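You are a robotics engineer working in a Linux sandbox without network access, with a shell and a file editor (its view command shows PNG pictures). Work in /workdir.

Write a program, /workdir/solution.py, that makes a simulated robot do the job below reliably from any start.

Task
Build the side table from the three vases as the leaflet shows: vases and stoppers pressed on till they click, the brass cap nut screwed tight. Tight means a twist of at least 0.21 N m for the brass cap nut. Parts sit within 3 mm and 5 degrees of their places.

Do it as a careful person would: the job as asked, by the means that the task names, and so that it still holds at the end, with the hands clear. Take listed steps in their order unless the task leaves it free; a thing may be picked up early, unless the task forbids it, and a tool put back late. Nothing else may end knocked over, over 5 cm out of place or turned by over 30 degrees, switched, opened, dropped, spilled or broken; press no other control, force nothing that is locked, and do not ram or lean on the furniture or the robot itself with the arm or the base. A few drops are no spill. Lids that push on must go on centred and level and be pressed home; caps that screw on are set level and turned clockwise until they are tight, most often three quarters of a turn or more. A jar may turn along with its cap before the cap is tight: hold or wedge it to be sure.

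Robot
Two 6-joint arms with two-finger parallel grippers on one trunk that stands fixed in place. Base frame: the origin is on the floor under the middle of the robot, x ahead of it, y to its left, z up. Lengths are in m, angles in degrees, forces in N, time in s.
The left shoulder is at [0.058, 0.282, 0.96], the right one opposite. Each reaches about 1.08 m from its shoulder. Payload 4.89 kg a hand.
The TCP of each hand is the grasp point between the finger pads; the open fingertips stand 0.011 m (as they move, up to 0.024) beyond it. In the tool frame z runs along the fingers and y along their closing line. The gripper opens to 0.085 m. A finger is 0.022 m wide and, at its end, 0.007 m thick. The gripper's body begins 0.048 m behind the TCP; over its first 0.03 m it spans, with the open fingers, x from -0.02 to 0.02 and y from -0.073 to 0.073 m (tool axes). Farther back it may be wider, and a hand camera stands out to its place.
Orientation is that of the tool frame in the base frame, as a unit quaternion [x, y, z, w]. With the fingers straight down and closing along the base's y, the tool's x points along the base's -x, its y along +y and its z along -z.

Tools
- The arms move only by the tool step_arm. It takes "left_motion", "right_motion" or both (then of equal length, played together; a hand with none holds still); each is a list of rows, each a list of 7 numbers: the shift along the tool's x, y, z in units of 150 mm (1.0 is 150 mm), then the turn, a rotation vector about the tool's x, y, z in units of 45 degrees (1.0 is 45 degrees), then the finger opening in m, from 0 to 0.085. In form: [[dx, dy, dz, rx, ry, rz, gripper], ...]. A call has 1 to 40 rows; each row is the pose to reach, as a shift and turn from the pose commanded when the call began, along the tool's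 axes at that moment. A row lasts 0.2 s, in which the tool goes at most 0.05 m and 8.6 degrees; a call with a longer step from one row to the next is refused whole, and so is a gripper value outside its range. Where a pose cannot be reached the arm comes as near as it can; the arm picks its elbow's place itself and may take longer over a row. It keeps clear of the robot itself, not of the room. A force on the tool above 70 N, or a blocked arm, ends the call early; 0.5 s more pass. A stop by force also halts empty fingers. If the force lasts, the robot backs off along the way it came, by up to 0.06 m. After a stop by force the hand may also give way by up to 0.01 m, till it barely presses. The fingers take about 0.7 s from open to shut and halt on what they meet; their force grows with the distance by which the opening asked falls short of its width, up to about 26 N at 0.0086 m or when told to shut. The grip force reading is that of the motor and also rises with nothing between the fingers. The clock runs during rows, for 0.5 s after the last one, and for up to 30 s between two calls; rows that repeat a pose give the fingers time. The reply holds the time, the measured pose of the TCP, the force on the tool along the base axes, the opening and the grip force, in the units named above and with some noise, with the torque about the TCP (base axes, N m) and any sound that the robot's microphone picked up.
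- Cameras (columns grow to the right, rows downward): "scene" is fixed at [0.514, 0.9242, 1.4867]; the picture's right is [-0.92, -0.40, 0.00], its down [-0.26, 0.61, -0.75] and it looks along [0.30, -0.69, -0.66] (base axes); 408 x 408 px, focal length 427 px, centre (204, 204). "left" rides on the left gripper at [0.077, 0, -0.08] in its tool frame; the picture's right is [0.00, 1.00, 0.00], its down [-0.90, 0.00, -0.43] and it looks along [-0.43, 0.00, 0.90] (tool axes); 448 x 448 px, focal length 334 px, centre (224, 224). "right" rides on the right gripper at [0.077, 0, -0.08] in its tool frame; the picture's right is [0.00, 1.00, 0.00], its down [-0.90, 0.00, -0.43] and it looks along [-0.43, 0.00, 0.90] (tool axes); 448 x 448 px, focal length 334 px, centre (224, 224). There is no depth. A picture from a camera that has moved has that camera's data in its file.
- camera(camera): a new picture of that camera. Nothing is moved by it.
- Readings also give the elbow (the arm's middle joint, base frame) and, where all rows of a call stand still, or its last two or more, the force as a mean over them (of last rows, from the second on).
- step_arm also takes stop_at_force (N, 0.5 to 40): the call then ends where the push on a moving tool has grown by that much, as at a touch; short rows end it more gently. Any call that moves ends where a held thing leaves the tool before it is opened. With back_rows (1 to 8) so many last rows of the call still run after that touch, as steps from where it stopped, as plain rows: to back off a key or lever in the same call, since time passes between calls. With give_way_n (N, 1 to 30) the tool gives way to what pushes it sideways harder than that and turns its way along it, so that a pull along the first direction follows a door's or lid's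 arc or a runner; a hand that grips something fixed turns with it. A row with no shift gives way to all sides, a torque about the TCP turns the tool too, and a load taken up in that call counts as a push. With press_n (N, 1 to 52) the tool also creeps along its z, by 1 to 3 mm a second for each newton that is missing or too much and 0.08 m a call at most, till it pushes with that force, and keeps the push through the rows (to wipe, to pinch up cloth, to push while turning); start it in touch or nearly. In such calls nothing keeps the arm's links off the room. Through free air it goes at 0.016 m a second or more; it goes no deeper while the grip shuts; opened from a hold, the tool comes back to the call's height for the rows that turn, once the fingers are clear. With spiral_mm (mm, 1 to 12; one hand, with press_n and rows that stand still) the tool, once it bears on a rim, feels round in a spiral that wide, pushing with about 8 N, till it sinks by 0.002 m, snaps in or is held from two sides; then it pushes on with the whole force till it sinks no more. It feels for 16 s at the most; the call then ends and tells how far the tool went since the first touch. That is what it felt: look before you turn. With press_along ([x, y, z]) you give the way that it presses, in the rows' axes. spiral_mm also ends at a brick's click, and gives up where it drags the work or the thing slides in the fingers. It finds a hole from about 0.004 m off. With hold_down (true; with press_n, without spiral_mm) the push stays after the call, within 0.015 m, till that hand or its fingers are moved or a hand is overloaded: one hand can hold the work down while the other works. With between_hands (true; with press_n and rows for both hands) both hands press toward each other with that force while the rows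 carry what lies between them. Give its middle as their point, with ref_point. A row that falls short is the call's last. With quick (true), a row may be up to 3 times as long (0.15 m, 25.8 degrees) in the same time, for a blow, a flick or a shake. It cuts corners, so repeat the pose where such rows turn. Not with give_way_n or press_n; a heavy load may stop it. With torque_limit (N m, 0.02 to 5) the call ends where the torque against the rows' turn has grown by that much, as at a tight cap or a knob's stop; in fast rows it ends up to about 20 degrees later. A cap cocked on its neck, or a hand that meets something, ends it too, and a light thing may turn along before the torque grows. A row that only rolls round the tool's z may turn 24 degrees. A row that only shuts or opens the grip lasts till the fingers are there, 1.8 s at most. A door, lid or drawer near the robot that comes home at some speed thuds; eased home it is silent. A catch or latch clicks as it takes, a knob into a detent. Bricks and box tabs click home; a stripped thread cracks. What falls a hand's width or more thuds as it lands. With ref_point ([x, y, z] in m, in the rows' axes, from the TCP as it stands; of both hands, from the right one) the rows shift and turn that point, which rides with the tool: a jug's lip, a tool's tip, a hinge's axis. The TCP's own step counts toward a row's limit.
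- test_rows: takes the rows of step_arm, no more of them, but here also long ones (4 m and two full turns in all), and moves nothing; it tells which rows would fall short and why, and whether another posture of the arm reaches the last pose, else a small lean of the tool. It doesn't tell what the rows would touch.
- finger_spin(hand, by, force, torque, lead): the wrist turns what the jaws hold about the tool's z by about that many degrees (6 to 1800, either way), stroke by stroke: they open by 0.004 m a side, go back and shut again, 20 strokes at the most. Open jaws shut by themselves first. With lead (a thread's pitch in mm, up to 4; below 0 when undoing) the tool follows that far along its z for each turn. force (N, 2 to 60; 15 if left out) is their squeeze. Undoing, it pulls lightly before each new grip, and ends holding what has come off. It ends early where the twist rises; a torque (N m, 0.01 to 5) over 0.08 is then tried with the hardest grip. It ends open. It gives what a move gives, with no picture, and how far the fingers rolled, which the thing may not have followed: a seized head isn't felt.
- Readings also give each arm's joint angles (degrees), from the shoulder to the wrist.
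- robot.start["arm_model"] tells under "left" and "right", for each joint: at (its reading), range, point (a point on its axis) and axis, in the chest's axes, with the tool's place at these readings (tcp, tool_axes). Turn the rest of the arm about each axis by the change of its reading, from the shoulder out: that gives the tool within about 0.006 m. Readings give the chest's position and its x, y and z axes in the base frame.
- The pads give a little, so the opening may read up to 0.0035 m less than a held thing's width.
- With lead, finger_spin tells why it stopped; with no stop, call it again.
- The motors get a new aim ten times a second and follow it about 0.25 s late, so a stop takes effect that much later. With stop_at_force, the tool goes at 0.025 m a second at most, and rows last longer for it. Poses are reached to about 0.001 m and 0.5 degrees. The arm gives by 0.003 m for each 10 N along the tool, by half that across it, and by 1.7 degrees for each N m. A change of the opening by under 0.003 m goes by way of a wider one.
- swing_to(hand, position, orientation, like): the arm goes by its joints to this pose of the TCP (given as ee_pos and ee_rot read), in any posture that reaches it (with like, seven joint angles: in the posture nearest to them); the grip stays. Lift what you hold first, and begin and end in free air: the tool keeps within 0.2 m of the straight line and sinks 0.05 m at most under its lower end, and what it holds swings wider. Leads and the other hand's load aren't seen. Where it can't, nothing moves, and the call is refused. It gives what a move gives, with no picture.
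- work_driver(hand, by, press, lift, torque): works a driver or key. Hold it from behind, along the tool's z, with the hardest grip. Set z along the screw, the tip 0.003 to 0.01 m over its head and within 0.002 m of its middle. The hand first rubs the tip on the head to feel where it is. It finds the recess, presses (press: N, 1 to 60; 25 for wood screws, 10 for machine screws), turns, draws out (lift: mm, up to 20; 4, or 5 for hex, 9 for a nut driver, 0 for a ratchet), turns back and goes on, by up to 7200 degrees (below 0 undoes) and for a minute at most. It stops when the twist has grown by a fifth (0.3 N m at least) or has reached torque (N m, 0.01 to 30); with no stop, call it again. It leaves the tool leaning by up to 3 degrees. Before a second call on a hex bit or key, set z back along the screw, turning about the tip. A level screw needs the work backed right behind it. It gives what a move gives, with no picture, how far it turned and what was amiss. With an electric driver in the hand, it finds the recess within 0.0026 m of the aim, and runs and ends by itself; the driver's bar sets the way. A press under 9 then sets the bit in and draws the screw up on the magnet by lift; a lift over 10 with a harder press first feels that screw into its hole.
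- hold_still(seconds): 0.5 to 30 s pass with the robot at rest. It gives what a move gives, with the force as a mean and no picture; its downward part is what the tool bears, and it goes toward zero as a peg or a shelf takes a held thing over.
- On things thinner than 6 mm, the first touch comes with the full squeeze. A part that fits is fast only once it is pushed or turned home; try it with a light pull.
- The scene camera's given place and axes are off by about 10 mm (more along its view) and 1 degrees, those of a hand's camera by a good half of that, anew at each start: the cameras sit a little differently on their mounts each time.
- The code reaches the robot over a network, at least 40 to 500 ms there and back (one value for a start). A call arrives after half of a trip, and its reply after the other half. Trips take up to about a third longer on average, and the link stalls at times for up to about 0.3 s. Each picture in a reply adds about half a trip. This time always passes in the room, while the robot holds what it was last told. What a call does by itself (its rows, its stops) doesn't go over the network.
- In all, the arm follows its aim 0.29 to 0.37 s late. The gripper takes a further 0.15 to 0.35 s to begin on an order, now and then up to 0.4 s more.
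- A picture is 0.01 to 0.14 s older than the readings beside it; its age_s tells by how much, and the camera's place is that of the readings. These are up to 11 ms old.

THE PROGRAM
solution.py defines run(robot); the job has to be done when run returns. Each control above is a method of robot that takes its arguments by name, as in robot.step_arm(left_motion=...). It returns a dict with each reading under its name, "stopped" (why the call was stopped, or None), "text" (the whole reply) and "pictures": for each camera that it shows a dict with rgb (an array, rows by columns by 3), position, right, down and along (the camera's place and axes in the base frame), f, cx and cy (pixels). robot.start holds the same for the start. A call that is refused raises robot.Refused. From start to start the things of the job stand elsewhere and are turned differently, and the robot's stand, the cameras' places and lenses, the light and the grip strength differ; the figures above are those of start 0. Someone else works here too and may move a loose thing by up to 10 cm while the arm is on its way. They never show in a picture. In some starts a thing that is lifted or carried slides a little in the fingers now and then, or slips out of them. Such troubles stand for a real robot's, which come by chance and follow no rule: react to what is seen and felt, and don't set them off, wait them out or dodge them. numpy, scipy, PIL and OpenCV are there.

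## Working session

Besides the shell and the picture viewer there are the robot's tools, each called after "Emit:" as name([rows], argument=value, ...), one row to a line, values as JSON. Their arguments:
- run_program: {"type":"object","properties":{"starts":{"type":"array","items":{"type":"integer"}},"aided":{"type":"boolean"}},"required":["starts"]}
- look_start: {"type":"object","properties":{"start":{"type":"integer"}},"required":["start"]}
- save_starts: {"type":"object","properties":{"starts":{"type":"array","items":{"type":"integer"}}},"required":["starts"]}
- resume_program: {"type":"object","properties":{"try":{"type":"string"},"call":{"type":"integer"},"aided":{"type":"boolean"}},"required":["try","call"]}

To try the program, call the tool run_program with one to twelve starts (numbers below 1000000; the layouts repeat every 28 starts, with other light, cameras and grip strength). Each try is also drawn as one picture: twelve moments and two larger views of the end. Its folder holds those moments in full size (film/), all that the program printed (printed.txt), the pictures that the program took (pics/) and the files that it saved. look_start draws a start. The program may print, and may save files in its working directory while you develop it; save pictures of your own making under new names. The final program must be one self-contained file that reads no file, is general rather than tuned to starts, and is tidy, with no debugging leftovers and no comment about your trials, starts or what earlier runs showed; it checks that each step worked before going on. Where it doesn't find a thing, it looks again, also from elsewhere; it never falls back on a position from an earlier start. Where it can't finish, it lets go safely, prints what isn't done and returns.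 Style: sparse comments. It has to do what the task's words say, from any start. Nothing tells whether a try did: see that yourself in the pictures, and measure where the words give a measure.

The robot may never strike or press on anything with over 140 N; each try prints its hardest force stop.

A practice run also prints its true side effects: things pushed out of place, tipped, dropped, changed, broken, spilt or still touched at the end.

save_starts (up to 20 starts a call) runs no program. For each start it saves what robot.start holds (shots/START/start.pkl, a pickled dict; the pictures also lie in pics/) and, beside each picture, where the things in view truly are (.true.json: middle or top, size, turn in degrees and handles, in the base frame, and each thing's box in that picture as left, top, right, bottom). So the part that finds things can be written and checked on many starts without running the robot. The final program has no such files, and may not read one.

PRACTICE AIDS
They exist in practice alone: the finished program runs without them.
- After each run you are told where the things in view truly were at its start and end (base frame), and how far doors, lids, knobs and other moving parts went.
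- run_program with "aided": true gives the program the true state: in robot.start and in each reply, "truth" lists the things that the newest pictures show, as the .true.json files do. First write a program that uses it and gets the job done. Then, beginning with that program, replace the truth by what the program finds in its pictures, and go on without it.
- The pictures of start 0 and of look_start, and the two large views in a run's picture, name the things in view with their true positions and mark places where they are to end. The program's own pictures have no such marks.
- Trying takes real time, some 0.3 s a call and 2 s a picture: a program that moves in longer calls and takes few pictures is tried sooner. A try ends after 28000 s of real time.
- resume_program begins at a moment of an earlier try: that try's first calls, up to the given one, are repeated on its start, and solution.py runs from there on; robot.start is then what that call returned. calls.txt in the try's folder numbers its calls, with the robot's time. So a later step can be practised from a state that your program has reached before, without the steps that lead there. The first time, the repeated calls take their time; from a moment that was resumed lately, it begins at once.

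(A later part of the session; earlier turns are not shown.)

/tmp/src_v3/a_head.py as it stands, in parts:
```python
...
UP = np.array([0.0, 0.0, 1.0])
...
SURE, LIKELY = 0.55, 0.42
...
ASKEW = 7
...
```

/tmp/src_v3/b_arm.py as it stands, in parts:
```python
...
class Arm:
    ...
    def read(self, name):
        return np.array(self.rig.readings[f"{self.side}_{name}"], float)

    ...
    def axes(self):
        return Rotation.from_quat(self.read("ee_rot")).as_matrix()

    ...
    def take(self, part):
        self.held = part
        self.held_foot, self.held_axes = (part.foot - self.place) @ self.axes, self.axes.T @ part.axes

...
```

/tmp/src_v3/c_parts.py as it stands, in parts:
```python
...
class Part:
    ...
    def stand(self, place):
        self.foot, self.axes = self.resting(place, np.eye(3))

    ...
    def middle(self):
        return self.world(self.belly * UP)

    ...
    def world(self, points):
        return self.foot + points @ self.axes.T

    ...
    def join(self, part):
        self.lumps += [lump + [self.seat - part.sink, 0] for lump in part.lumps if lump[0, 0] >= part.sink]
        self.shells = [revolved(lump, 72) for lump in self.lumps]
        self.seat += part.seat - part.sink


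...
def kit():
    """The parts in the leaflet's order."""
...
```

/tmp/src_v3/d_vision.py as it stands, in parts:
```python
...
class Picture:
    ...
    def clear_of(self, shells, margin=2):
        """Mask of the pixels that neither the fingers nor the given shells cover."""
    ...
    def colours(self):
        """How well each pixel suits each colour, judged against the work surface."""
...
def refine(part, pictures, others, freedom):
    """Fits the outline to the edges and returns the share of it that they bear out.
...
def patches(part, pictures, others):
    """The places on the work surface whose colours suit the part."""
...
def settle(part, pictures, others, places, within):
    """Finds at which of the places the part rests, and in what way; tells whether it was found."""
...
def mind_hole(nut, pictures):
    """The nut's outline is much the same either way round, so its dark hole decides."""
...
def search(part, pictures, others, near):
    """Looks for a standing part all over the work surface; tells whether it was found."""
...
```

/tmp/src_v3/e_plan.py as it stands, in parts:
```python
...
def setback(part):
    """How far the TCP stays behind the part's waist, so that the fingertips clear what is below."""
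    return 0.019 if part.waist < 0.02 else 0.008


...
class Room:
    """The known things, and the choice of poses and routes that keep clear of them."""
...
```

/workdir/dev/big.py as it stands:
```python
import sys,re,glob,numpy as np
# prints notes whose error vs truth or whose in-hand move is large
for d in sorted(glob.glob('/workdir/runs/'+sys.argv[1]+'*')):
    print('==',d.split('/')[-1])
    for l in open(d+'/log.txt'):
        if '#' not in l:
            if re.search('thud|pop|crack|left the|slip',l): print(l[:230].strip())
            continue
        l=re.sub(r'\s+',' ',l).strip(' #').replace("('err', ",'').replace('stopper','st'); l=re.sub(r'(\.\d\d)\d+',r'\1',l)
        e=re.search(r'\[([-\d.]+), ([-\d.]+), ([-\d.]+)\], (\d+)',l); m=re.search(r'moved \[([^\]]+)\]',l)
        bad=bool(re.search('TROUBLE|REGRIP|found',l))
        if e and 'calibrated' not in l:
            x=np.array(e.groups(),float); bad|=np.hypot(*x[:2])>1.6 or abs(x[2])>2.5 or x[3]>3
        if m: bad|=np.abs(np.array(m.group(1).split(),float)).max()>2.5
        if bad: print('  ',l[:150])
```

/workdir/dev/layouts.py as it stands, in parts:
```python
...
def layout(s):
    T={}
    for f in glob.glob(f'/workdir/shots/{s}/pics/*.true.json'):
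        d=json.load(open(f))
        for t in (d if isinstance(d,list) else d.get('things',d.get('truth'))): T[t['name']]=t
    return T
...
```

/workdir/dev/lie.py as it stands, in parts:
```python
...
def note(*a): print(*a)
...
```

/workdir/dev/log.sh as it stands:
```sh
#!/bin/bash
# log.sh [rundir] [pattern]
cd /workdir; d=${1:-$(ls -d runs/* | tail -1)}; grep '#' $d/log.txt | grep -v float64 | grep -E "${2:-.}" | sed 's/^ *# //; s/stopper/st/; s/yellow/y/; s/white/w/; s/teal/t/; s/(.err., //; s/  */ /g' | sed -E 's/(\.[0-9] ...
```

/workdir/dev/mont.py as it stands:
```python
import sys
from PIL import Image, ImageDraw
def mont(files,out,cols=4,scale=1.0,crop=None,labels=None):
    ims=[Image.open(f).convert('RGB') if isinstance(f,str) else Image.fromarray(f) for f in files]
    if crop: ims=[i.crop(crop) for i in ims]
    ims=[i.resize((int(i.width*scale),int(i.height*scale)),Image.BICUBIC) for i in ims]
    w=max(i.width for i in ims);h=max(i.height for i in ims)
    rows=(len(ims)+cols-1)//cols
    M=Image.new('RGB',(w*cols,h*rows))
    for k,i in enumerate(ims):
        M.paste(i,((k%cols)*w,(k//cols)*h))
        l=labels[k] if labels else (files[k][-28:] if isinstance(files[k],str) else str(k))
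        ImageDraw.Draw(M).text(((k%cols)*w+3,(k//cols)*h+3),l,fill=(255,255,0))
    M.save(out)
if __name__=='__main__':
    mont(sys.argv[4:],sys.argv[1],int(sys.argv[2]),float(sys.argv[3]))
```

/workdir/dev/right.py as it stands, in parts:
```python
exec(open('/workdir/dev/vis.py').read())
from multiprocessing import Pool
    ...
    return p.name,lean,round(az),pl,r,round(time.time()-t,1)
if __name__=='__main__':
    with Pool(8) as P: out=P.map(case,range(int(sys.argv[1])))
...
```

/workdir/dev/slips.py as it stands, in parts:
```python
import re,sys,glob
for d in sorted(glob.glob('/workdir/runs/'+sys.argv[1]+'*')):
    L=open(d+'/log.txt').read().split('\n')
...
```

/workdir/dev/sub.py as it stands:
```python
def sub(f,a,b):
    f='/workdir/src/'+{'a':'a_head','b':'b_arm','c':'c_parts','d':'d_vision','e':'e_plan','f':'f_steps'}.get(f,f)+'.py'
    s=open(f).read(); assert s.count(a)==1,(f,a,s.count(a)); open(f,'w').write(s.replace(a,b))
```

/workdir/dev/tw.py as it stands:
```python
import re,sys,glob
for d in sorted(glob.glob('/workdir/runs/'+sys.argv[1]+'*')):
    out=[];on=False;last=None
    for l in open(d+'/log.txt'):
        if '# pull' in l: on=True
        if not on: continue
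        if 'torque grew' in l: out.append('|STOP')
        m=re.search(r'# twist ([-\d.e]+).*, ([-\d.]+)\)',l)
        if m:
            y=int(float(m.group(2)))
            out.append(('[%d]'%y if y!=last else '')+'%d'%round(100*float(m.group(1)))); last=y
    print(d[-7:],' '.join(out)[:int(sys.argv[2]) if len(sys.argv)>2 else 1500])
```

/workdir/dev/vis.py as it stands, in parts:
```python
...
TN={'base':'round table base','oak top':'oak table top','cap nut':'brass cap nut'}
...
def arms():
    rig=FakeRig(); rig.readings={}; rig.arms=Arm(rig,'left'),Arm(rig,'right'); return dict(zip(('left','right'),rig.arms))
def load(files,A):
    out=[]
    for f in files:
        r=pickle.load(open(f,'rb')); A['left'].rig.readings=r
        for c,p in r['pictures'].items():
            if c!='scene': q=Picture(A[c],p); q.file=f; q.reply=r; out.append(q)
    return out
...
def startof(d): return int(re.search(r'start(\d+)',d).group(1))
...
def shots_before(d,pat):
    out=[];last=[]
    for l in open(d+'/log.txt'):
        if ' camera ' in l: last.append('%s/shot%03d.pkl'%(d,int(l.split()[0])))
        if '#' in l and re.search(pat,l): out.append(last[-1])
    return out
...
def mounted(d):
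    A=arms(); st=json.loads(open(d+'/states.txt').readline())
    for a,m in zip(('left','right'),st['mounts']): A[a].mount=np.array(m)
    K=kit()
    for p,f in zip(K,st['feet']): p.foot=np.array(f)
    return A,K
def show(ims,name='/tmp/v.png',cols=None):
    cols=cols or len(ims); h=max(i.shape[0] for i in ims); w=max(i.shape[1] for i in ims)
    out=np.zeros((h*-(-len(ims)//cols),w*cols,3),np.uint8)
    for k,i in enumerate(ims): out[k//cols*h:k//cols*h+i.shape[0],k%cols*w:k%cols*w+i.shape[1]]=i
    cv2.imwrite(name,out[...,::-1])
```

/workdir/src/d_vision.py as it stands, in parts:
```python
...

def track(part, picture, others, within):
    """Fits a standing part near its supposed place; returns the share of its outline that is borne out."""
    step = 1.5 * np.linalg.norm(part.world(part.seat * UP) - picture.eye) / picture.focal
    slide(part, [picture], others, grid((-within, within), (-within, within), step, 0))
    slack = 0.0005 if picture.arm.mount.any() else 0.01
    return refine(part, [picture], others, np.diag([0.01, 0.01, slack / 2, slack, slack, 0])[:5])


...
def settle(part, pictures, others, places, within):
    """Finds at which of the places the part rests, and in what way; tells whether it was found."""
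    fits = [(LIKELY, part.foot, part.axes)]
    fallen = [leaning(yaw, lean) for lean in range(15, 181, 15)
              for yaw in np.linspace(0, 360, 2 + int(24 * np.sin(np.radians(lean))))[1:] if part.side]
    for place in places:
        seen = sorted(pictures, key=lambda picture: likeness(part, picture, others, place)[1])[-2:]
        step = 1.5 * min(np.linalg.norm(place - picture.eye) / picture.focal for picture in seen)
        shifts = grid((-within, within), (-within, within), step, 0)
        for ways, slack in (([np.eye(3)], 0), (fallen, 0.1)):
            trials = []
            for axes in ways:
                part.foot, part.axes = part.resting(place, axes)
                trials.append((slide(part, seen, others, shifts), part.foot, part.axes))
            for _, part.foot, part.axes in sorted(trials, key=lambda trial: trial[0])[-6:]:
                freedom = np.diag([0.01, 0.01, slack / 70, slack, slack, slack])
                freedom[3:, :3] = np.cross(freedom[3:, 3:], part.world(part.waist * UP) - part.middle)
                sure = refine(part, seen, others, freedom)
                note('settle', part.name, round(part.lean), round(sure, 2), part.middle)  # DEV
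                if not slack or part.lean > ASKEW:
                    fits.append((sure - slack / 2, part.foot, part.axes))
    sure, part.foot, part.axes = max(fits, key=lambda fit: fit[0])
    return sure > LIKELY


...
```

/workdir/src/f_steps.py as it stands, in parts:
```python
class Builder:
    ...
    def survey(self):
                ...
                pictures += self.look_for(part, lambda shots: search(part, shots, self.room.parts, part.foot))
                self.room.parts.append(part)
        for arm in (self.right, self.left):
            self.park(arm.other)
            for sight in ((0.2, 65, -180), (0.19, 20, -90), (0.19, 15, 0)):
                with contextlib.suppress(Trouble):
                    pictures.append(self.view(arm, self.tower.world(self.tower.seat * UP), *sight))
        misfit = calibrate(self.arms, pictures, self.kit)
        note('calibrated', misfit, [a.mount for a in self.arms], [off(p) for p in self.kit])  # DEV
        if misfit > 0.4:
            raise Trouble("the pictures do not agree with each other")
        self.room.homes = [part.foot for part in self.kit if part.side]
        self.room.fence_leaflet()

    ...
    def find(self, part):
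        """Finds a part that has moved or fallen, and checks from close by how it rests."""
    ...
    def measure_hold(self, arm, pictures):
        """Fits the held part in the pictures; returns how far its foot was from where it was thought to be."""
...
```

View /tmp/v.png

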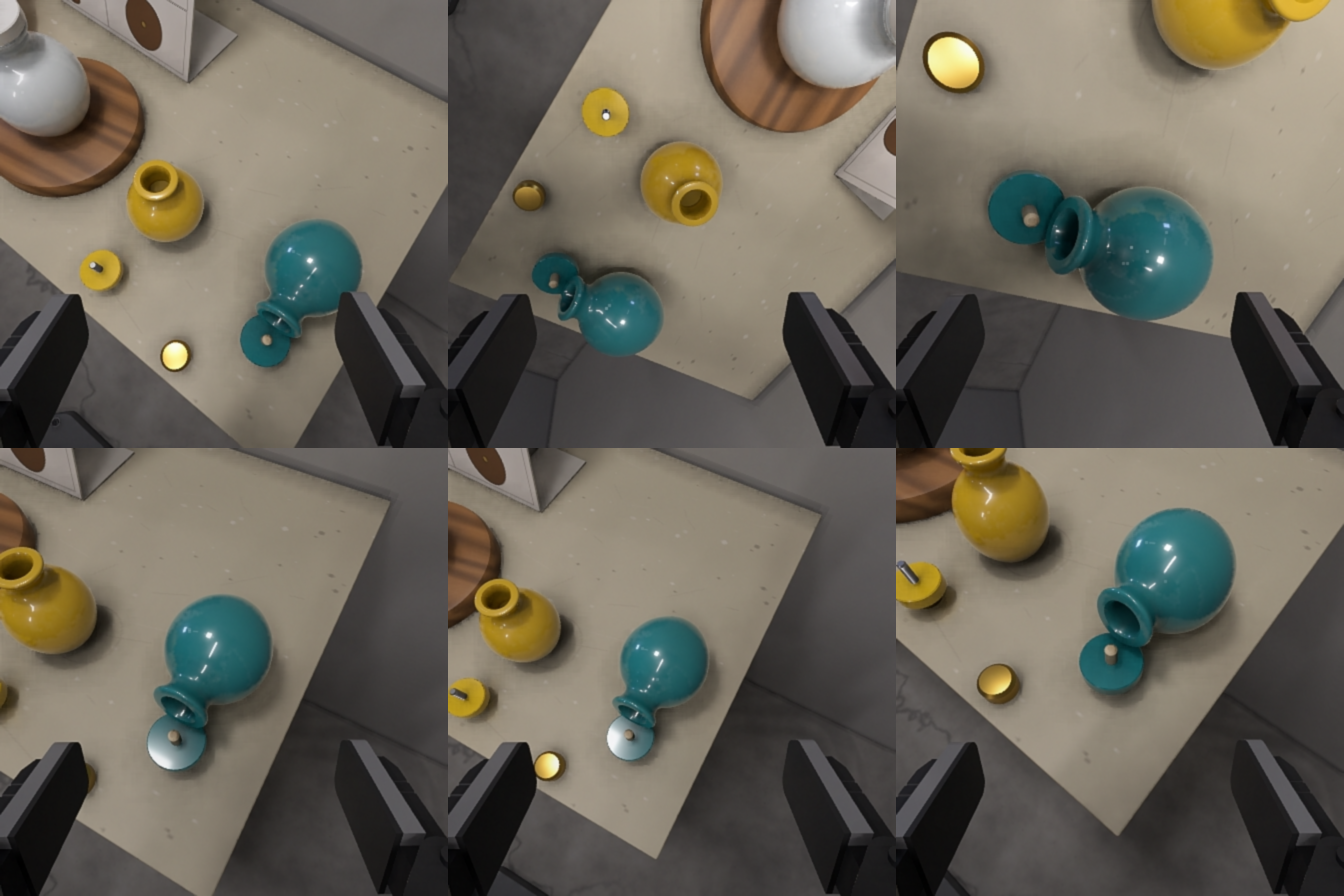

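```bash
cd /workdir && python3 dev/tw.py 032 420; dev/log.sh runs/032_start217 "white stopper|tower|TROUBLE|pressed" 150 | sed -n 3,32p
```

```text
start10 |STOP [12]45 [9]48 [8]54
tart208 |STOP [-161]26 21 20 21 15 13 9 |STOP [-163]-5 [-164]29 25 28 20 18 12 18 18 27 30 31 27 23 29 23 [-165]20 22 11 17 14 14 9 |STOP [-164]-21 [-165]11 24 25 27 25 22 24 [-166]23 13 17 23 21 26 26 28 25 28 26 20 23 20 21 18 9 |STOP -21 18 [-167]27 28 21 23 13 19 22 22 24 28 24 26 26 20 20 14 [-168]16 20 17 10 12 8 |STOP 23 23 22 14 12 16 25 22 24 23 20 25 23 [-169]18 22 21 22 15 14 14 7 |STOP 24 28 27 24 22 21 19 10 [-1
start21 |STOP [-33]17 [-35]20 [-36]20 [-37]24 23 [-38]21 [-39]28 25 [-40]29 22 24 25 24 22 18 13 15 |STOP -18 [-41]15 22 26 26 21 22 25 16 13 21 25 27 25 [-42]28 22 21 22 18 17 20 17 12 13 14 14 6 |STOP 25 23 17 19 [-43]18 18 28 26 27 26 28 25 26 25 24 15 11 15 13 8 |STOP -17 [-44]28 24 23 20 12 15 16 27 24 27 28 24 25 [-45]22 22 |STOP 16 26 25 19 23 20 23 13 15 20 25 28 30
tart211 |STOP [-103]22 [-105]22 [-107]28 26 26 20 21 [-108]26 21 12 19 17 |STOP [-107]19 21 22 29 28 [-108]27 26 29 21 20 17 9 |STOP 30 27 [-109]28 28 21 14 19 18 23 25 28 31 24 22 23 17 [-110]17 18 10 12 9 |STOP 26 21 20 19 25 30 29 28
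tart212 |STOP [-79]24 [-81]21 23 [-82]29 [-83]27 29 [-84]30 [-85]40 [-87]39
tart213 |STOP [38]24 [37]24 [35]32 [34]32 [33]34 34 31 32 30 25 28 18 25 24 [32]25 29 25 24 35 22 29 26 25 16 15 16 14 12 9 |STOP -14 18 [31]34 35 34
tart214 |STOP [35]-7 [34]19 [33]20 [32]23 [31]28 [30]27 [29]29 28 [28]32 [27]34 30 25 25 27 22 [26]25 22 17 12 15 12 10 10 |STOP 28 25 [25]28 26 22 20 27 23 30 28 28 26 27 22 21 18 [24]22 18 24 |STOP 18 23 25 20 17 14 11 13 4 |STOP -15 22 34 30 20 [23]27 27 28 19 21 25 28 28 31
tart215 |STOP [-113]37 [-115]30 [-117]36
tart216 
tart217 |STOP [-45]41 [-47]48 49
tart218 |STOP [-3]22 [-5]23 [-6]29 [-7]20 [-8]30 [-10]33 34 [-12]35
tart219 |STOP [-40]21 [-43]33 [-44]33 [-46]34 [-47]34 33 33 30 26 19 32 33 35
review w st 0.86 [0.1, -0.4, 0.5], 0, 76.0)
plan w st 3.8 right (45, 180) None
spot w st 0.97 [0.0, -0.3, 0.6], 0, 76.0)
spot w st 0.9 [-0.3, -0.4, 0.5], 0, 76.0)
spot w st 0.96 [-0.1, -0.4, 0.2], 0, 76.0)
hold w st 0.57 moved [ -1.196 -4.8444 -12.151 ] tilt [ 4.0694 11.2721] [0.6, 1.3, 1.1], 19, 104.0)
tower 0.9 [0.7, -0.6, 0.0], 0, -90.0) [0.8236 0.1224 0.9 ]
hold w st 0.67 moved [-0.0735 -0.543 0.4941] tilt [0.6852 0.2083] [0.3, 1.1, 1.7], 31, 107.0)
lowered w st 0.0155 [0.6, 1.0, 2.1], 32, 107.0)
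tower 0.86 [1.5, -0.6, 0.1], 0, -90.0) [0.8245 0.1224 0.9001]
hold w st 0.65 moved [-0.4967 0.7272 -0.0519] tilt [ 1.0343 -1.5235] [0.8, 0.6, 2.0], 32, 107.0)
lowered w st 0.0147 [0.4, 0.7, 1.3], 30, 107.0)
tower 0.84 [1.5, -0.6, 0.1], 0, -90.0) [0.8245 0.1223 0.9001]
hold w st 0.63 moved [ 0.0688 -0.2222 -0.0278] tilt [0.2491 0.2142] [0.3, 1.2, 1.8], 30, 107.0)
lowered w st 0.0136 [0.5, 0.9, 1.2], 28, 107.0)
tower 0.83 [1.7, -0.5, 0.1], 0, -90.0) [0.8247 0.1225 0.9001]
TROUBLE it does not go on
settle w st 0 0.95 [ 0.6415 -0.2246 0.7665]
settle w st 5 0.95 [ 0.6409 -0.2247 0.7676]
settle w st 2 0.93 [ 0.6411 -0.2245 0.7676]
settle w st 2 0.94 [ 0.6411 -0.2247 0.7675]
settle w st 2 0.95 [ 0.6411 -0.2245 0.7675]
settle w st 2 0.99 [ 0.6411 -0.2246 0.7674]
settle w st 2 0.92 [ 0.6411 -0.2247 0.7675]
settle w st 0 0.99 [ 0.6416 -0.2248 0.7665]
settle w st 166 0.53 [ 0.6412 -0.2253 0.7586]
settle w st 1 1.0 [ 0.6414 -0.2249 0.767 ]
settle w st 1 0.99 [ 0.6414 -0.2249 0.767 ]
settle w st 165 0.53 [ 0.6411 -0.2252 0.7586]
settle w st 1 0.99 [ 0.6414 -0.2249 0.767 ]
```

```bash
cd /workdir && python3 dev/big.py 032 | grep -v "step_arm\|twist\|stroke" | cut -c1-130 | awk '/==/{n=0} {if(n++<9)print}'
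```

```text
== 032_start10
   TROUBLE it slipped out of the fingers
   found teal vase 0 [-0.0, 0.1, -0.2], 0, -6.0)
   TROUBLE it slipped out of the fingers
   found teal st 0 [0.4, 0.0, 0.5], 0, -81.0)
   hold oak top 0.93 moved [0.19 0.72 0.22] tilt [ 5.37 -0.19] [1.0, 0.6, -0.4], 6, -90.0)
   tower 0.83 [1.6, 0.4, 0.0], 0, -76.0) [0.75 0.12 1.15]
   hold oak top 0.7 moved [ 3.64 -1.92 0.92] tilt [ 2.12 -1.36] [-0.9, 0.4, 0.4], 0, -112.0)
   hold oak top 0.99 moved [ 2.80 -0.66 -0.83] tilt [-2.15 0.90] [1.1, -0.2, 0.1], 2, -112.0)
== 032_start208
   hold oak top 0.9 moved [ 0.17 0.46 -0.68] tilt [ 5.62 -0.44] [0.1, 1.0, -0.9], 6, -90.0)
   on tower oak top 0.93 0.00 [-1.2, 1.1, -0.1], 0, -114.0)
   hold cap nut 0.73 moved [ 1.30 0.14 -0.70] tilt [-2.24 -5.15] [0.5, -0.2, -0.7], 6, -152.0)
== 032_start21
   review teal vase 0.73 [1.8, 0.1, -0.2], 0, -77.0)
   TROUBLE it slipped out of the fingers
   found teal vase 0 [0.5, -0.2, -0.2], 0, -79.0)
   TROUBLE it slipped out of the fingers
   found yellow vase 0 [0.8, -0.2, -0.4], 0, -94.0)
   tower 0.85 [1.7, 0.3, -0.1], 0, -90.0) [0.82 0.12 1.14]
   hold oak top 0.85 moved [ 0.55 0.76 -0.36] tilt [ 5.31 -0.29] [1.1, 0.9, -0.6], 6, -89.0)
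   tower 0.76 [1.8, -0.1, -0.1], 0, -90.0) [0.82 0.12 1.15]
== 032_start211
   review white st 0.98 [-1.6, 0.3, 0.5], 0, -99.0)
   review teal st 0.83 [-1.6, 0.4, 0.5], 0, -167.0)
   review yellow st 0.99 [-1.7, -0.2, 0.5], 0, -77.0)
   TROUBLE it slipped out of the fingers
   found teal vase 0 [-0.7, 0.4, -0.2], 0, -52.0)
   review yellow st 0.88 [-1.7, -0.3, 0.5], 0, -77.0)
   hold yellow st 0.87 moved [ 1.33 1.42 -2.86] tilt [-1.66 -1.04 ] [-0.4, -0.0, -2.2], 1, -62.0)
   hold oak top 0.9 moved [ 0.13 0.71 -0.97] tilt [ 6.21 -0.37] [-0.4, -0.0, -1.1], 6, -90.0)
== 032_start212
   hold white st 0.81 moved [-0.18 -0.01 2.41] tilt [0.11 0.25] [0.3, -0.9, 2.7], 0, -165.0)
   hold oak top 0.88 moved [0.31 0.57 0.32] tilt [5.07 0.20 ] [0.8, 0.1, -1.2], 5, -90.0)
== 032_start213
   review yellow vase 0.84 [1.8, -0.8, -0.5], 0, -84.0)
   hold white vase 0.87 moved [ 1.77 1.88 -4.20] tilt [-1.00 -1.31] [0.3, -0.4, 1.7], 2, -56.0)
   review teal st 1.0 [1.5, -0.6, 0.5], 0, -82.0)
   review yellow vase 0.93 [1.6, -0.3, -0.4], 0, -84.0)
   hold white st 0.89 moved [-0.34 -0.42 1.75] tilt [0.24 0.74] [1.2, 0.2, 2.7], 1, -88.0)
   spot teal vase 0.66 [0.1, -1.6, -0.2], 0, 174.0)
   tower 0.84 [0.7, -1.5, 0.1], 0, -83.0) [0.77 0.18 0.91]
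   review teal st 0.88 [1.6, -0.5, 0.5], 0, -82.0)
== 032_start214
   hold white vase 0.82 moved [ 3.35 -0.03 -2.73] tilt [-1.35 -0.27] [0.2, 0.1, 0.9], 2, -59.0)
   hold white st 0.77 moved [-1.02 1.43 4.20] tilt [ 0.53 -0.95] [-0.9, 1.1, 3.1], 1, 95.0)
   hold white st 0.9 moved [ 1.99 -0.96 -3.08] tilt [-1.91 -0.40] [-0.2, 0.5, 0.7], 1, 95.0)
   REGRIP snap
   hold oak top 0.9 moved [ 0.31 0.47 -0.18] tilt [ 5.59 -0.22] [0.5, 0.4, -0.1], 6, -90.0)
== 032_start215
   hold white vase 0.8 moved [-0.13 0.04 0.16] tilt [ 0.09 -0.11] [-1.7, 0.4, 0.8], 0, -62.0)
   hold oak top 0.81 moved [ 0.22 0.54 -1.02] tilt [5.50 0.05] [-0.2, 0.5, -1.3], 6, -90.0)
== 032_start216
   REGRIP snap
   TROUBLE it slipped out of the fingers
   found teal vase 103 [24.4, -0.3, -4.7], 80, -87.0)
   review teal vase 0.59 [24.7, -0.2, -4.7], 80, -87.0)
   review teal st 0.25 [7.6, 2.3, 0.5], 0, 105.0)
   found teal st 0 [-0.2, 0.2, 0.5], 0, 105.0)
   touched [ 0.00 0.00 -0.00] [24.4, -0.3, -4.7], 80, -88.0)
   rolled [0.00 0.00 0.00] [ 6.1 0.1 16.6] [157.4, -6.3, -3.7], 93, -104.0)
== 032_start217
   pressed snap 0.00 [1.3, -1.3, 1.1], 0, -69.0)
   hold white st 0.57 moved [ -1.19 -4.84 -12.15 ] tilt [ 4.06 11.27] [0.6, 1.3, 1.1], 19, 104.0)
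   hold white st 0.67 moved [-0.07 -0.54 0.49] tilt [0.68 0.20] [0.3, 1.1, 1.7], 31, 107.0)
   lowered white st 0.01 [0.6, 1.0, 2.1], 32, 107.0)
   tower 0.86 [1.5, -0.6, 0.1], 0, -90.0) [0.82 0.12 0.90]
   hold white st 0.65 moved [-0.49 0.72 -0.05] tilt [ 1.03 -1.52] [0.8, 0.6, 2.0], 32, 107.0)
   lowered white st 0.01 [0.4, 0.7, 1.3], 30, 107.0)
   tower 0.84 [1.5, -0.6, 0.1], 0, -90.0) [0.82 0.12 0.90]
== 032_start218
   TROUBLE it slipped out of the fingers
   found white st 45 [-0.3, -0.3, 0.9], 47, -108.0)
   review white st 0.99 [-0.1, -0.6, 0.9], 47, -108.0)
   spot white st 0.92 [-0.0, -0.1, 0.9], 47, -108.0)
   spot white st 0.94 [0.2, -0.4, 1.0], 47, -108.0)
   spot white st 0.88 [0.1, -0.4, 1.4], 47, -108.0)
   found white st 0 [-0.8, -0.2, 0.5], 0, -157.0)
   spot teal st 0.06 [-29.9, -52.7, 0.5], 0, -90.0)
== 032_start219
   hold white vase 0.81 moved [-1.05 -0.60 2.59] tilt [-0.22 0.23] [-0.3, -0.6, 2.2], 0, -56.0)
   REGRIP snap
   hold yellow st 0.96 moved [ 0.69 0.25 -2.58] tilt [-0.96 0.56] [-0.2, -0.6, -1.9], 1, 92.0)
   spot oak top 0.9 [-1.2, -1.3, -0.1], 0, -90.0)
   spot oak top 0.91 [-1.2, -1.4, -0.1], 0, -90.0)
   spot oak top 0.95 [-1.1, -1.4, -0.1], 0, -90.0)
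   hold oak top 0.9 moved [ 0.50 0.64 -0.60] tilt [ 5.51 -0.47] [-0.8, -0.3, -1.2], 5, -90.0)
   tower 0.88 [-1.5, -1.4, 0.1], 0, -96.0) [0.74 0.13 1.15]
```

```bash
cd /workdir && nproc && cat > dev/finds.py <<'E'
# offline replay of every find() episode: python3 dev/finds.py 'glob' 
import os; os.environ['OMP_NUM_THREADS']='1'; os.environ['OPENBLAS_NUM_THREADS']='1'
exec(open('/workdir/dev/vis.py').read())
cv2.setNumThreads(1)
def off(p): return ''
def episodes(pat):
    out=[]
    for d in sorted(glob.glob('/workdir/runs/'+pat)):
        if not os.path.exists(d+'/states.txt') and not os.path.exists(d+'/log.txt'): continue
        cams=[]
        for l in open(d+'/log.txt'):
            if ' camera ' in l: cams.append(int(l.split()[0]))
            m=re.search(r'# found (.*?) (\d+) \(',l)
            if m and len(cams)>18: out.append((d,m.group(1),list(cams)))
    return out
def setup(d,name,cams):
    A=arms(); K=kit()
    l=[l for l in open(d+'/log.txt') if 'calibrated' in l][0]
    ms=re.findall(r'array\(\[(.*?)\]\)',l)
    for a,m in zip(('left','right'),ms): A[a].mount=np.array([float(x) for x in m.split(',')])
    T=dict(layout(startof(d)%28))
    for n in cams:
        for t in pickle.load(open('%s/shot%03d.pkl'%(d,n),'rb')).get('truth',[]): T[t['name']]=t
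    others=[K[0]]; K[0].stand(np.array(T[TN['base']]['centre']))
    for p in K[1:]:
        t=T[TN.get(p.name,p.name)]
        p.stand(np.array(t['centre']))
        if p.name==name: part,tr=p,t
        elif t['centre'][2]>.82: K[0].join(p)
        else: others.append(p)
    return A,part,others,tr,load(['%s/shot%03d.pkl'%(d,n) for n in cams[-4:]],A)
def err(p,t):
    h=max(l[:,0].max() for l in p.lumps); return np.linalg.norm(p.world(h/2*UP)-t['centre'])*1000
def one(e):
    A,part,others,t,P=setup(*e); t0=time.time()
    log=[]
    globals()['note']=lambda *a: log.append((a[2],float(a[3]))) if a[0]=='settle' else 0
    a=settle(part,P[:2],others,patches(part,P[:2],others),0.02); r1=(bool(a),round(part.lean),round(err(part,t),1)); log.clear()
    b=settle(part,P[-NP:],others,[np.r_[part.middle[:2],part.rest]],0.009)
    if part.name=='cap nut': mind_hole(part,P[-2:])
    ok=b and abs(part.lean-t['tilt'])<7 and err(part,t)<3
    return '%s %s %d %-14s true %3d first %s then %s %s %.0fs %s'%('  ' if ok else 'XX',e[0][-12:],e[2][-1],e[1],t['tilt'],tuple(map(float,r1)),(round(part.lean),round(float(err(part,t)),1)),b,time.time()-t0,sorted(log,key=lambda x:-x[1])[:7] if V else '')
NP=int(os.environ.get('NP',2)); V=os.environ.get('V')
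if __name__=='__main__':
    from multiprocessing import Pool
    for r in Pool(os.cpu_count()).imap(one,episodes(sys.argv[1])): print(r)
E
time python3 dev/finds.py '0[23][7-902]_*' 2>&1 | grep -v "^   .*02[02]_" | tail -70
```

```text
2
Still running in the background as job /tmp/bash_jobs.1000/b32a34e90f7c (pid 7324).
```

```bash
cat /tmp/bash_jobs.1000/b32a34e90f7c/stdout | cut -c1-110; tail -4 /tmp/bash_jobs.1000/b32a34e90f7c/stderr
```

```text
2
   s/028_start0 176 cap nut        true  85 first (1.0, 86.0, 0.9) then (85, 1.6) True 5s 
   s/028_start0 186 cap nut        true  85 first (1.0, 86.0, 0.8) then (84, 0.6) True 5s 
   /028_start17 64 yellow vase    true   0 first (1.0, 0.0, 1.2) then (0, 1.1) True 6s 
   /028_start17 90 teal vase      true   0 first (1.0, 0.0, 0.6) then (0, 0.6) True 15s 
   /028_start19 60 yellow vase    true  81 first (1.0, 81.0, 1.4) then (83, 1.5) True 10s 
   /028_start19 70 yellow vase    true  81 first (1.0, 80.0, 1.6) then (83, 1.1) True 13s 
   /028_start19 80 yellow vase    true  81 first (1.0, 81.0, 1.5) then (82, 1.0) True 9s 
   /028_start26 62 yellow vase    true   0 first (1.0, 0.0, 1.2) then (0, 0.9) True 10s 
   /028_start26 88 teal vase      true 111 first (1.0, 112.0, 1.1) then (112, 0.9) True 7s 
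   /028_start26 100 white vase     true   0 first (1.0, 0.0, 0.7) then (0, 0.4) True 25s 
   /028_start26 116 teal vase      true 111 first (1.0, 112.0, 1.1) then (112, 1.0) True 7s 
XX /029_start17 60 white vase     true 105 first (1.0, 83.0, 286.2) then (120, 292.7) True 23s 
   /029_start17 90 white vase     true  78 first (1.0, 76.0, 1.5) then (77, 0.7) True 23s 
   /029_start17 104 white vase     true   0 first (1.0, 0.0, 0.9) then (0, 0.9) True 25s 
   /029_start17 120 teal vase      true 112 first (1.0, 113.0, 0.8) then (112, 1.0) True 10s 
   /029_start17 136 teal vase      true  84 first (1.0, 84.0, 0.5) then (84, 1.8) True 10s 
   /029_start17 150 teal vase      true   0 first (1.0, 0.0, 0.3) then (0, 0.2) True 7s 
   /029_start17 166 yellow vase    true 106 first (1.0, 105.0, 0.7) then (107, 0.8) True 6s 
   /029_start17 185 yellow vase    true 106 first (1.0, 105.0, 1.6) then (106, 1.5) True 9s 
   /029_start17 201 yellow vase    true 106 first (1.0, 105.0, 2.2) then (105, 1.2) True 10s 
   /029_start17 217 yellow vase    true 106 first (1.0, 105.0, 0.9) then (107, 0.7) True 9s 
   /029_start17 225 yellow vase    true 106 first (1.0, 105.0, 0.9) then (105, 1.1) True 9s 
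   /029_start17 243 yellow vase    true 106 first (1.0, 106.0, 1.0) then (104, 1.6) True 9s 
   /029_start17 259 yellow vase    true 106 first (1.0, 105.0, 1.5) then (105, 1.4) True 9s 
   /029_start17 275 yellow vase    true 106 first (1.0, 106.0, 1.3) then (103, 2.0) True 9s 
   /029_start19 98 teal vase      true   0 first (1.0, 0.0, 0.3) then (0, 0.4) True 13s 
   /029_start19 114 teal vase      true 106 first (1.0, 106.0, 1.2) then (106, 0.5) True 10s 
   /029_start19 131 teal vase      true 106 first (1.0, 106.0, 2.0) then (105, 1.2) True 6s 
   /029_start19 145 teal vase      true 106 first (1.0, 105.0, 2.1) then (106, 0.9) True 10s 
   /029_start19 159 teal vase      true 106 first (1.0, 105.0, 2.2) then (107, 1.3) True 10s 
   /029_start19 167 teal vase      true 106 first (1.0, 105.0, 1.9) then (105, 0.9) True 7s 
   /029_start19 185 teal vase      true  84 first (1.0, 84.0, 0.6) then (84, 0.3) True 11s 
XX /029_start19 199 teal vase      true   4 first (1.0, 0.0, 4.5) then (0, 3.7) True 10s 
   /029_start19 217 yellow vase    true 104 first (1.0, 104.0, 1.1) then (104, 0.8) True 12s 
   /029_start19 234 yellow vase    true  81 first (1.0, 81.0, 1.6) then (80, 1.3) True 9s 
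   /029_start19 250 yellow vase    true   0 first (1.0, 0.0, 0.7) then (0, 0.7) True 9s 
   /029_start26 112 teal vase      true 111 first (1.0, 111.0, 1.2) then (106, 2.1) True 7s 
   /029_start26 128 teal vase      true  91 first (1.0, 91.0, 1.8) then (92, 1.7) True 11s 
   /029_start26 142 teal vase      true   0 first (1.0, 0.0, 0.5) then (0, 0.8) True 8s 
   /029_start26 158 yellow vase    true 106 first (1.0, 107.0, 1.0) then (104, 1.3) True 7s 
   /029_start26 174 yellow vase    true 106 first (1.0, 107.0, 0.2) then (105, 0.8) True 10s 
   /029_start26 188 yellow vase    true  77 first (1.0, 77.0, 0.9) then (77, 0.9) True 13s 
   /029_start26 204 yellow vase    true   0 first (1.0, 0.0, 1.0) then (0, 0.7) True 7s 
   /030_start19 56 white vase     true 112 first (1.0, 114.0, 0.9) then (110, 2.0) True 17s 
   /030_start19 79 white vase     true   0 first (1.0, 0.0, 0.9) then (0, 0.6) True 23s 
   /030_start19 95 teal vase      true 106 first (1.0, 104.0, 1.0) then (106, 0.5) True 13s 
   /030_start19 111 teal vase      true   0 first (1.0, 0.0, 0.9) then (0, 0.4) True 15s 
   /030_start19 121 yellow vase    true   0 first (1.0, 0.0, 0.6) then (0, 0.5) True 10s 
   /030_start19 135 yellow vase    true 106 first (1.0, 107.0, 1.3) then (104, 0.8) True 14s 
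   /030_start19 151 yellow vase    true   0 first (1.0, 0.0, 0.9) then (0, 0.6) True 11s 
   /030_start22 52 white vase     true   0 first (1.0, 0.0, 0.6) then (0, 0.6) True 22s 
   /030_start22 70 teal vase      true   0 first (1.0, 0.0, 0.6) then (0, 0.9) True 8s 
   /030_start22 88 yellow vase    true 106 first (1.0, 107.0, 2.5) then (107, 1.7) True 15s 
   /030_start22 104 yellow vase    true   0 first (1.0, 0.0, 1.3) then (0, 0.9) True 11s 
   /032_start10 116 teal vase      true   0 first (1.0, 0.0, 0.3) then (0, 0.2) True 8s 
   /032_start10 167 teal stopper   true   0 first (1.0, 0.0, 0.6) then (0, 0.6) True 6s 
   /032_start10 314 cap nut        true   0 first (1.0, 0.0, 0.1) then (0, 0.2) True 4s 
   /032_start21 119 teal vase      true   0 first (1.0, 0.0, 0.6) then (0, 0.6) True 7s 
   /032_start21 201 yellow vase    true   0 first (1.0, 0.0, 0.9) then (0, 0.9) True 11s 
   032_start211 117 teal vase      true   0 first (1.0, 0.0, 1.1) then (0, 0.9) True 11s 
   032_start213 182 yellow vase    true   0 first (1.0, 0.0, 0.9) then (0, 0.7) True 7s 
   032_start213 225 yellow stopper true   0 first (1.0, 0.0, 0.8) then (0, 0.6) True 6s 
XX 032_start216 117 teal vase      true  80 first (1.0, 80.0, 1.2) then (103, 24.7) True 11s 
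   032_start216 127 teal stopper   true   0 first (1.0, 0.0, 0.6) then (0, 0.6) True 11s 
   032_start216 144 teal vase      true 106 first (1.0, 106.0, 1.2) then (106, 0.3) True 10s 
   032_start216 160 teal vase      true   0 first (1.0, 0.0, 0.2) then (0, 0.3) True 13s 
   032_start217 116 white stopper  true   0 first (1.0, 0.0, 0.8) then (0, 0.7) True 6s 
   032_start218 88 white stopper  true  47 first (1.0, 45.0, 0.7) then (45, 1.0) True 12s 
   032_start218 110 white stopper  true   0 first (1.0, 0.0, 0.9) then (0, 1.0) True 9s 
   032_start218 190 teal stopper   true   0 first (1.0, 0.0, 0.6) then (0, 0.6) True 6s 

real	10m47.357s
user	20m48.209s
sys	0m6.875s
```

```bash
cd /workdir && cat > /tmp/m.py <<'E'
import sys; sys.argv=['x']
__name__='m'
exec(open('/workdir/dev/finds.py').read())
def overlap(part, pictures, others):
    both=either=0
    for picture in pictures:
        clear = picture.clear_of([thing.world(shell) for thing in others for shell in thing.shells])
        body = clear*(1 - picture.clear_of([part.world(s) for s in part.shells], 0))
        near = clear*(1 - picture.clear_of([part.middle + 1.8*(part.world(part.shells[0])-part.middle)]))
        colour = picture.colours[part.colour] * near
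        both+=(colour*body).sum(); either+=np.maximum(colour, body).sum()
    return both/max(either,1)
want={('029_start17',60),('029_start17',90),('029_start17',120),('029_start17',166),('028_start19',60),('030_start19',56),('032_start216',117),('032_start216',144),('032_start218',88),('028_start0',176),('030_start22',52)}
_refine=refine
def two(e):
    A,part,others,t,P=setup(*e); res=[]
    def ref(p,seen,o,f):
        s=_refine(p,seen,o,f); res.append((round(p.lean),round(err(p,t)),round(float(s),2),round(float(overlap(p,seen,o)),2))); return s
    globals()['refine']=ref
    out='%s %s true %d'%(e[0][-11:],e[1],t['tilt'])
    settle(part,P[:2],others,patches(part,P[:2],others),0.02); out+='\n   '+str(sorted(set(res),key=lambda r:-r[2])[:7]); res.clear()
    settle(part,P[-2:],others,[np.r_[part.middle[:2],part.rest]],0.009); out+='\n   '+str(sorted(set(res),key=lambda r:-r[2])[:7])
    return out
for e in episodes('0[23][7-902]_*'):
    if (e[0].split('/')[-1],e[2][-1]) in want: print(two(e),flush=True)
E
python3 /tmp/m.py
```

```text
/028_start0 cap nut true 85
   [(86, 1, 0.74, 0.62), (85, 1, 0.71, 0.62), (87, 1, 0.7, 0.61), (84, 1, 0.69, 0.61), (94, 1, 0.68, 0.63), (94, 1, 0.66, 0.61), (0, 9, 0.25, 0.38)]
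   [(85, 2, 0.88, 0.7), (85, 1, 0.85, 0.7), (84, 1, 0.85, 0.7), (96, 2, 0.79, 0.7), (94, 1, 0.77, 0.69), (0, 8, 0.28, 0.4)]
028_start19 yellow vase true 81
   [(81, 1, 0.75, 0.91), (85, 2, 0.74, 0.92), (85, 2, 0.71, 0.91), (94, 5, 0.69, 0.91), (89, 4, 0.67, 0.88), (101, 5, 0.59, 0.9), (0, 14, 0.31, 0.84)]
   [(83, 2, 0.78, 0.93), (84, 2, 0.78, 0.93), (82, 1, 0.77, 0.92), (82, 1, 0.69, 0.92), (94, 4, 0.62, 0.92), (101, 5, 0.59, 0.9), (0, 14, 0.29, 0.84)]
029_start17 white vase true 105
   [(83, 286, 0.65, 0.58), (85, 289, 0.63, 0.58), (108, 1, 0.6, 0.87), (103, 2, 0.57, 0.87), (106, 2, 0.56, 0.85), (44, 289, 0.54, 0.54), (77, 11, 0.53, 0.8)]
   [(120, 293, 0.48, 0.42), (120, 292, 0.46, 0.42), (120, 292, 0.45, 0.42), (120, 293, 0.43, 0.42), (120, 292, 0.42, 0.42), (101, 284, 0.38, 0.4), (0, 287, 0.29, 0.43)]
029_start17 white vase true 78
   [(76, 1, 0.64, 0.86), (76, 2, 0.56, 0.86), (105, 7, 0.54, 0.88), (65, 5, 0.51, 0.86), (101, 28, 0.49, 0.73), (105, 28, 0.48, 0.74), (76, 323, 0.44, 0.39)]
   [(77, 1, 0.63, 0.84), (79, 1, 0.55, 0.84), (102, 6, 0.5, 0.82), (108, 8, 0.49, 0.81), (106, 5, 0.49, 0.82), (0, 17, 0.19, 0.71)]
029_start17 teal vase true 112
   [(113, 1, 0.89, 0.91), (99, 4, 0.82, 0.88), (104, 3, 0.78, 0.87), (94, 4, 0.76, 0.86), (103, 5, 0.74, 0.9), (102, 10, 0.64, 0.89), (0, 18, 0.38, 0.81)]
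   [(112, 1, 0.83, 0.91), (104, 2, 0.8, 0.91), (101, 3, 0.8, 0.9), (101, 3, 0.79, 0.89), (108, 2, 0.76, 0.91), (110, 4, 0.73, 0.91), (0, 19, 0.3, 0.8)]
029_start17 yellow vase true 106
   [(105, 1, 0.68, 0.9), (105, 1, 0.67, 0.89), (105, 1, 0.57, 0.87), (86, 4, 0.51, 0.84), (76, 7, 0.5, 0.84), (107, 21, 0.47, 0.74), (0, 17, 0.29, 0.79)]
   [(107, 1, 0.69, 0.86), (104, 1, 0.66, 0.86), (105, 2, 0.62, 0.85), (96, 22, 0.55, 0.76), (101, 22, 0.55, 0.77), (93, 4, 0.51, 0.88), (0, 16, 0.28, 0.76)]
030_start19 white vase true 112
   [(114, 1, 0.75, 0.92), (94, 29, 0.48, 0.76), (97, 28, 0.47, 0.75), (88, 29, 0.47, 0.78), (109, 25, 0.44, 0.77), (75, 519, 0.38, 0.47), (90, 537, 0.3, 0.46)]
   [(110, 2, 0.6, 0.85), (106, 3, 0.53, 0.84), (107, 4, 0.5, 0.82), (95, 6, 0.45, 0.84), (90, 8, 0.43, 0.82), (80, 10, 0.39, 0.85), (0, 20, 0.21, 0.72)]
030_start22 white vase true 0
   [(0, 1, 0.97, 0.81), (104, 22, 0.57, 0.73), (107, 22, 0.55, 0.74), (94, 21, 0.55, 0.74), (104, 22, 0.55, 0.73), (94, 20, 0.53, 0.74), (97, 21, 0.52, 0.73)]
   [(0, 1, 0.93, 0.72), (108, 22, 0.54, 0.61), (108, 23, 0.52, 0.62), (104, 23, 0.52, 0.63), (91, 20, 0.46, 0.61), (92, 21, 0.46, 0.65), (91, 21, 0.44, 0.64)]
32_start216 teal vase true 80
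   [(80, 1, 0.69, 0.91), (90, 3, 0.6, 0.86), (97, 6, 0.58, 0.84), (98, 25, 0.57, 0.78), (105, 9, 0.51, 0.84), (104, 11, 0.48, 0.82), (0, 15, 0.33, 0.79)]
   [(103, 25, 0.69, 0.8), (103, 25, 0.67, 0.8), (102, 25, 0.67, 0.8), (103, 24, 0.65, 0.8), (97, 25, 0.65, 0.79), (75, 1, 0.63, 0.92), (0, 15, 0.34, 0.73)]
32_start216 teal vase true 106
   [(106, 1, 0.65, 0.92), (105, 3, 0.54, 0.86), (87, 4, 0.51, 0.84), (58, 10, 0.5, 0.87), (87, 4, 0.48, 0.83), (79, 6, 0.46, 0.82), (0, 18, 0.28, 0.8)]
   [(106, 0, 0.65, 0.89), (105, 25, 0.5, 0.78), (103, 3, 0.49, 0.84), (105, 24, 0.47, 0.79), (92, 3, 0.46, 0.86), (92, 4, 0.46, 0.88), (0, 19, 0.3, 0.73)]
32_start218 white stopper true 47
   [(45, 1, 0.86, 0.76), (45, 1, 0.85, 0.77), (33, 3, 0.7, 0.72), (32, 3, 0.69, 0.72), (18, 2, 0.6, 0.71), (28, 2, 0.56, 0.71), (59, 329, 0.55, 0.39)]
   [(45, 1, 0.83, 0.77), (46, 1, 0.83, 0.77), (46, 1, 0.81, 0.76), (33, 3, 0.5, 0.71), (38, 2, 0.45, 0.71), (0, 6, 0.25, 0.58)]
```

```bash
cd /workdir && python3 - <<'E'
exec(open('dev/sub.py').read())
sub('d','''def track(part, picture, others, within):''','''def overlap(part, picture, others):
    """How well the part's silhouette matches the patch of its colour around it."""
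    clear = picture.clear_of([thing.world(shell) for thing in others for shell in thing.shells])
    shells = [part.world(shell) for shell in part.shells]
    body = clear * (1 - picture.clear_of(shells, 0))
    patch = clear * (1 - picture.clear_of([1.8 * shells[0] - 0.8 * part.middle])) * picture.colours[part.colour]
    return (patch * body).sum() / (np.maximum(patch, body).sum() + 1)


def track(part, picture, others, within):''')
sub('d','''    fits = [(LIKELY, part.foot, part.axes)]
''','''    fits = [(0, part.foot, part.axes)]
''')
sub('d','''                sure = refine(part, seen, others, freedom)
                note('settle', part.name, round(part.lean), round(sure, 2), part.middle)  # DEV
                if not slack or part.lean > ASKEW:
                    fits.append((sure - slack / 2, part.foot, part.axes))
    sure, part.foot, part.axes = max(fits, key=lambda fit: fit[0])
    return sure > LIKELY
''','''                sure = refine(part, seen, others, freedom) - slack / 2
                if sure > LIKELY and (not slack or part.lean > ASKEW):
                    fits.append((sure + sum(overlap(part, picture, others) for picture in seen), part.foot, part.axes))
                    note('settle', part.name, round(part.lean), round(sure, 2), round(fits[-1][0], 2), part.middle)  # DEV
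    _, part.foot, part.axes = max(fits, key=lambda fit: fit[0])
    return len(fits) > 1
''')
E
grep -n "hold white st" runs/032_start217/log.txt | head -2; grep -B3 "hold white st" runs/032_start217/log.txt | grep camera | cut -c1-40 | head -4
```

```text
107:   # hold white stopper 0.57 moved [ -1.196   -4.8444 -12.151 ] tilt [ 4.0694 11.2721] ('err', [0.6, 1.3, 1.1], 19, 104.0)
112:   # hold white stopper 0.67 moved [-0.0735 -0.543   0.4941] tilt [0.6852 0.2083] ('err', [0.3, 1.1, 1.7], 31, 107.0)
80 195.1 camera {'camera': 'left'} [0.67
81 195.1 camera {'camera': 'right'} [0.7
83 197.8 camera {'camera': 'left'} [0.67
84 197.8 camera {'camera': 'right'} [0.8
```

```bash
cd /workdir && python3 - <<'E'
exec(open('dev/vis.py').read())
d='runs/032_start217'
A,K=mounted(d)
P=load([d+'/shot%03d.pkl'%n for n in (80,81,83,84)],A)
show([(p.rgb*255).astype(np.uint8) for p in P],cols=2)
E
```

```text
(no output)
```

View /tmp/v.png

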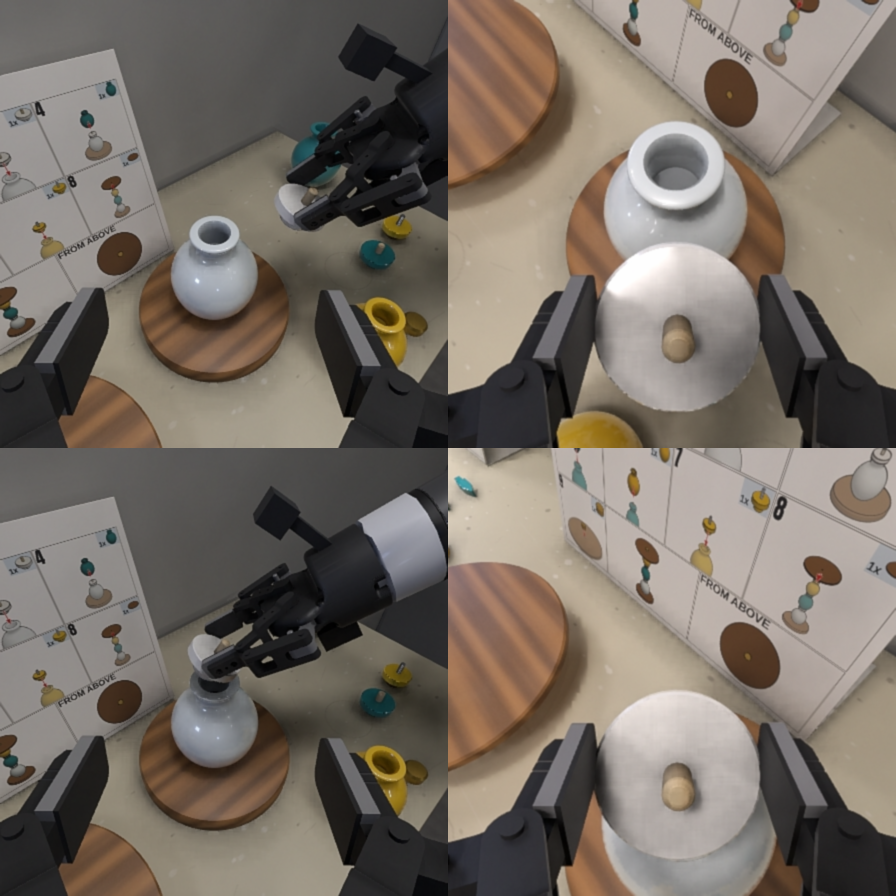

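```bash
cd /workdir && cat > dev/holds.py <<'E'
# offline replay of first measure_hold of each part
import os; os.environ['OMP_NUM_THREADS']='1'; os.environ['OPENBLAS_NUM_THREADS']='1'
exec(open('/workdir/dev/vis.py').read())
cv2.setNumThreads(1)
def off(p): return ''
def episodes(pat):
    out=[]
    for d in sorted(glob.glob('/workdir/runs/'+pat)):
        cams=[]; fresh=False
        for l in open(d+'/log.txt'):
            if ' camera ' in l: cams.append(int(l.split()[0]))
            if '# plan' in l: fresh=True
            m=re.search(r'# hold (.*?) [\d.]+ moved',l)
            if m and fresh and m.group(1)!='oak top': out.append((d,m.group(1),cams[-2:])); fresh=False
    return out
def one(e):
    d,name,cams=e
    A,K=mounted(d); i=[p.name for p in K].index(name); part=K[i]
    for p in K[1:i]: K[0].join(p)
    P=load(['%s/shot%03d.pkl'%(d,n) for n in cams],A)
    arm=min(A.values(),key=lambda a:a.width)
    t=[t for q in P for t in q.reply['truth'] if t['name']==TN.get(name,name)][-1]
    part.foot=arm.place+setback(part)*arm.axes[:,2]-part.waist*UP; arm.take(part)
    b=Builder.__new__(Builder); b.top=K[-2]; b.room=Room(None,K[0]); b.room.parts=[K[0]]+K[i:]
    log=[]; globals()['note']=lambda *a: log.append(a)
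    t0=time.time()
    try: b.measure_hold(arm,P)
    except Trouble: pass
    h=max(l[:,0].max() for l in part.lumps); er=(part.world(h/2*UP)-t['centre'])*1000
    return d[-7:],name,float(log[-1][2]),np.linalg.norm(log[-1][4]),part.lean,t['tilt'],np.hypot(*er[:2]),er[2],time.time()-t0
if __name__=='__main__':
    from multiprocessing import Pool
    R=Pool(2).map(one,episodes(sys.argv[1])); X=np.array([r[2:] for r in R])
    for r in R:
        if r[3]>6 or abs(r[4]-r[5])>3 or r[6]>2 or r[2]<.6 or r[5]>6: print(r[:2],np.array(r[2:]))
    print(len(R),'sure',X[:,0].mean().round(2),X[:,0].min(),'tilt err',np.abs(X[:,2]-X[:,3]).mean().round(2),'xy',X[:,4].mean().round(2),'z',np.abs(X[:,5]).mean().round(2),'s',X[:,6].mean().round(2))
E
time python3 dev/holds.py '032*'
```

```text
('tart217', 'white stopper') [ 0.61 11.96 12.4  19.    1.29  1.79  0.1 ]
81 sure 0.87 0.61 tilt err 0.65 xy 0.72 z 0.73 s 0.2
real	0m10.747s
user	0m16.982s
sys	0m1.765s
```

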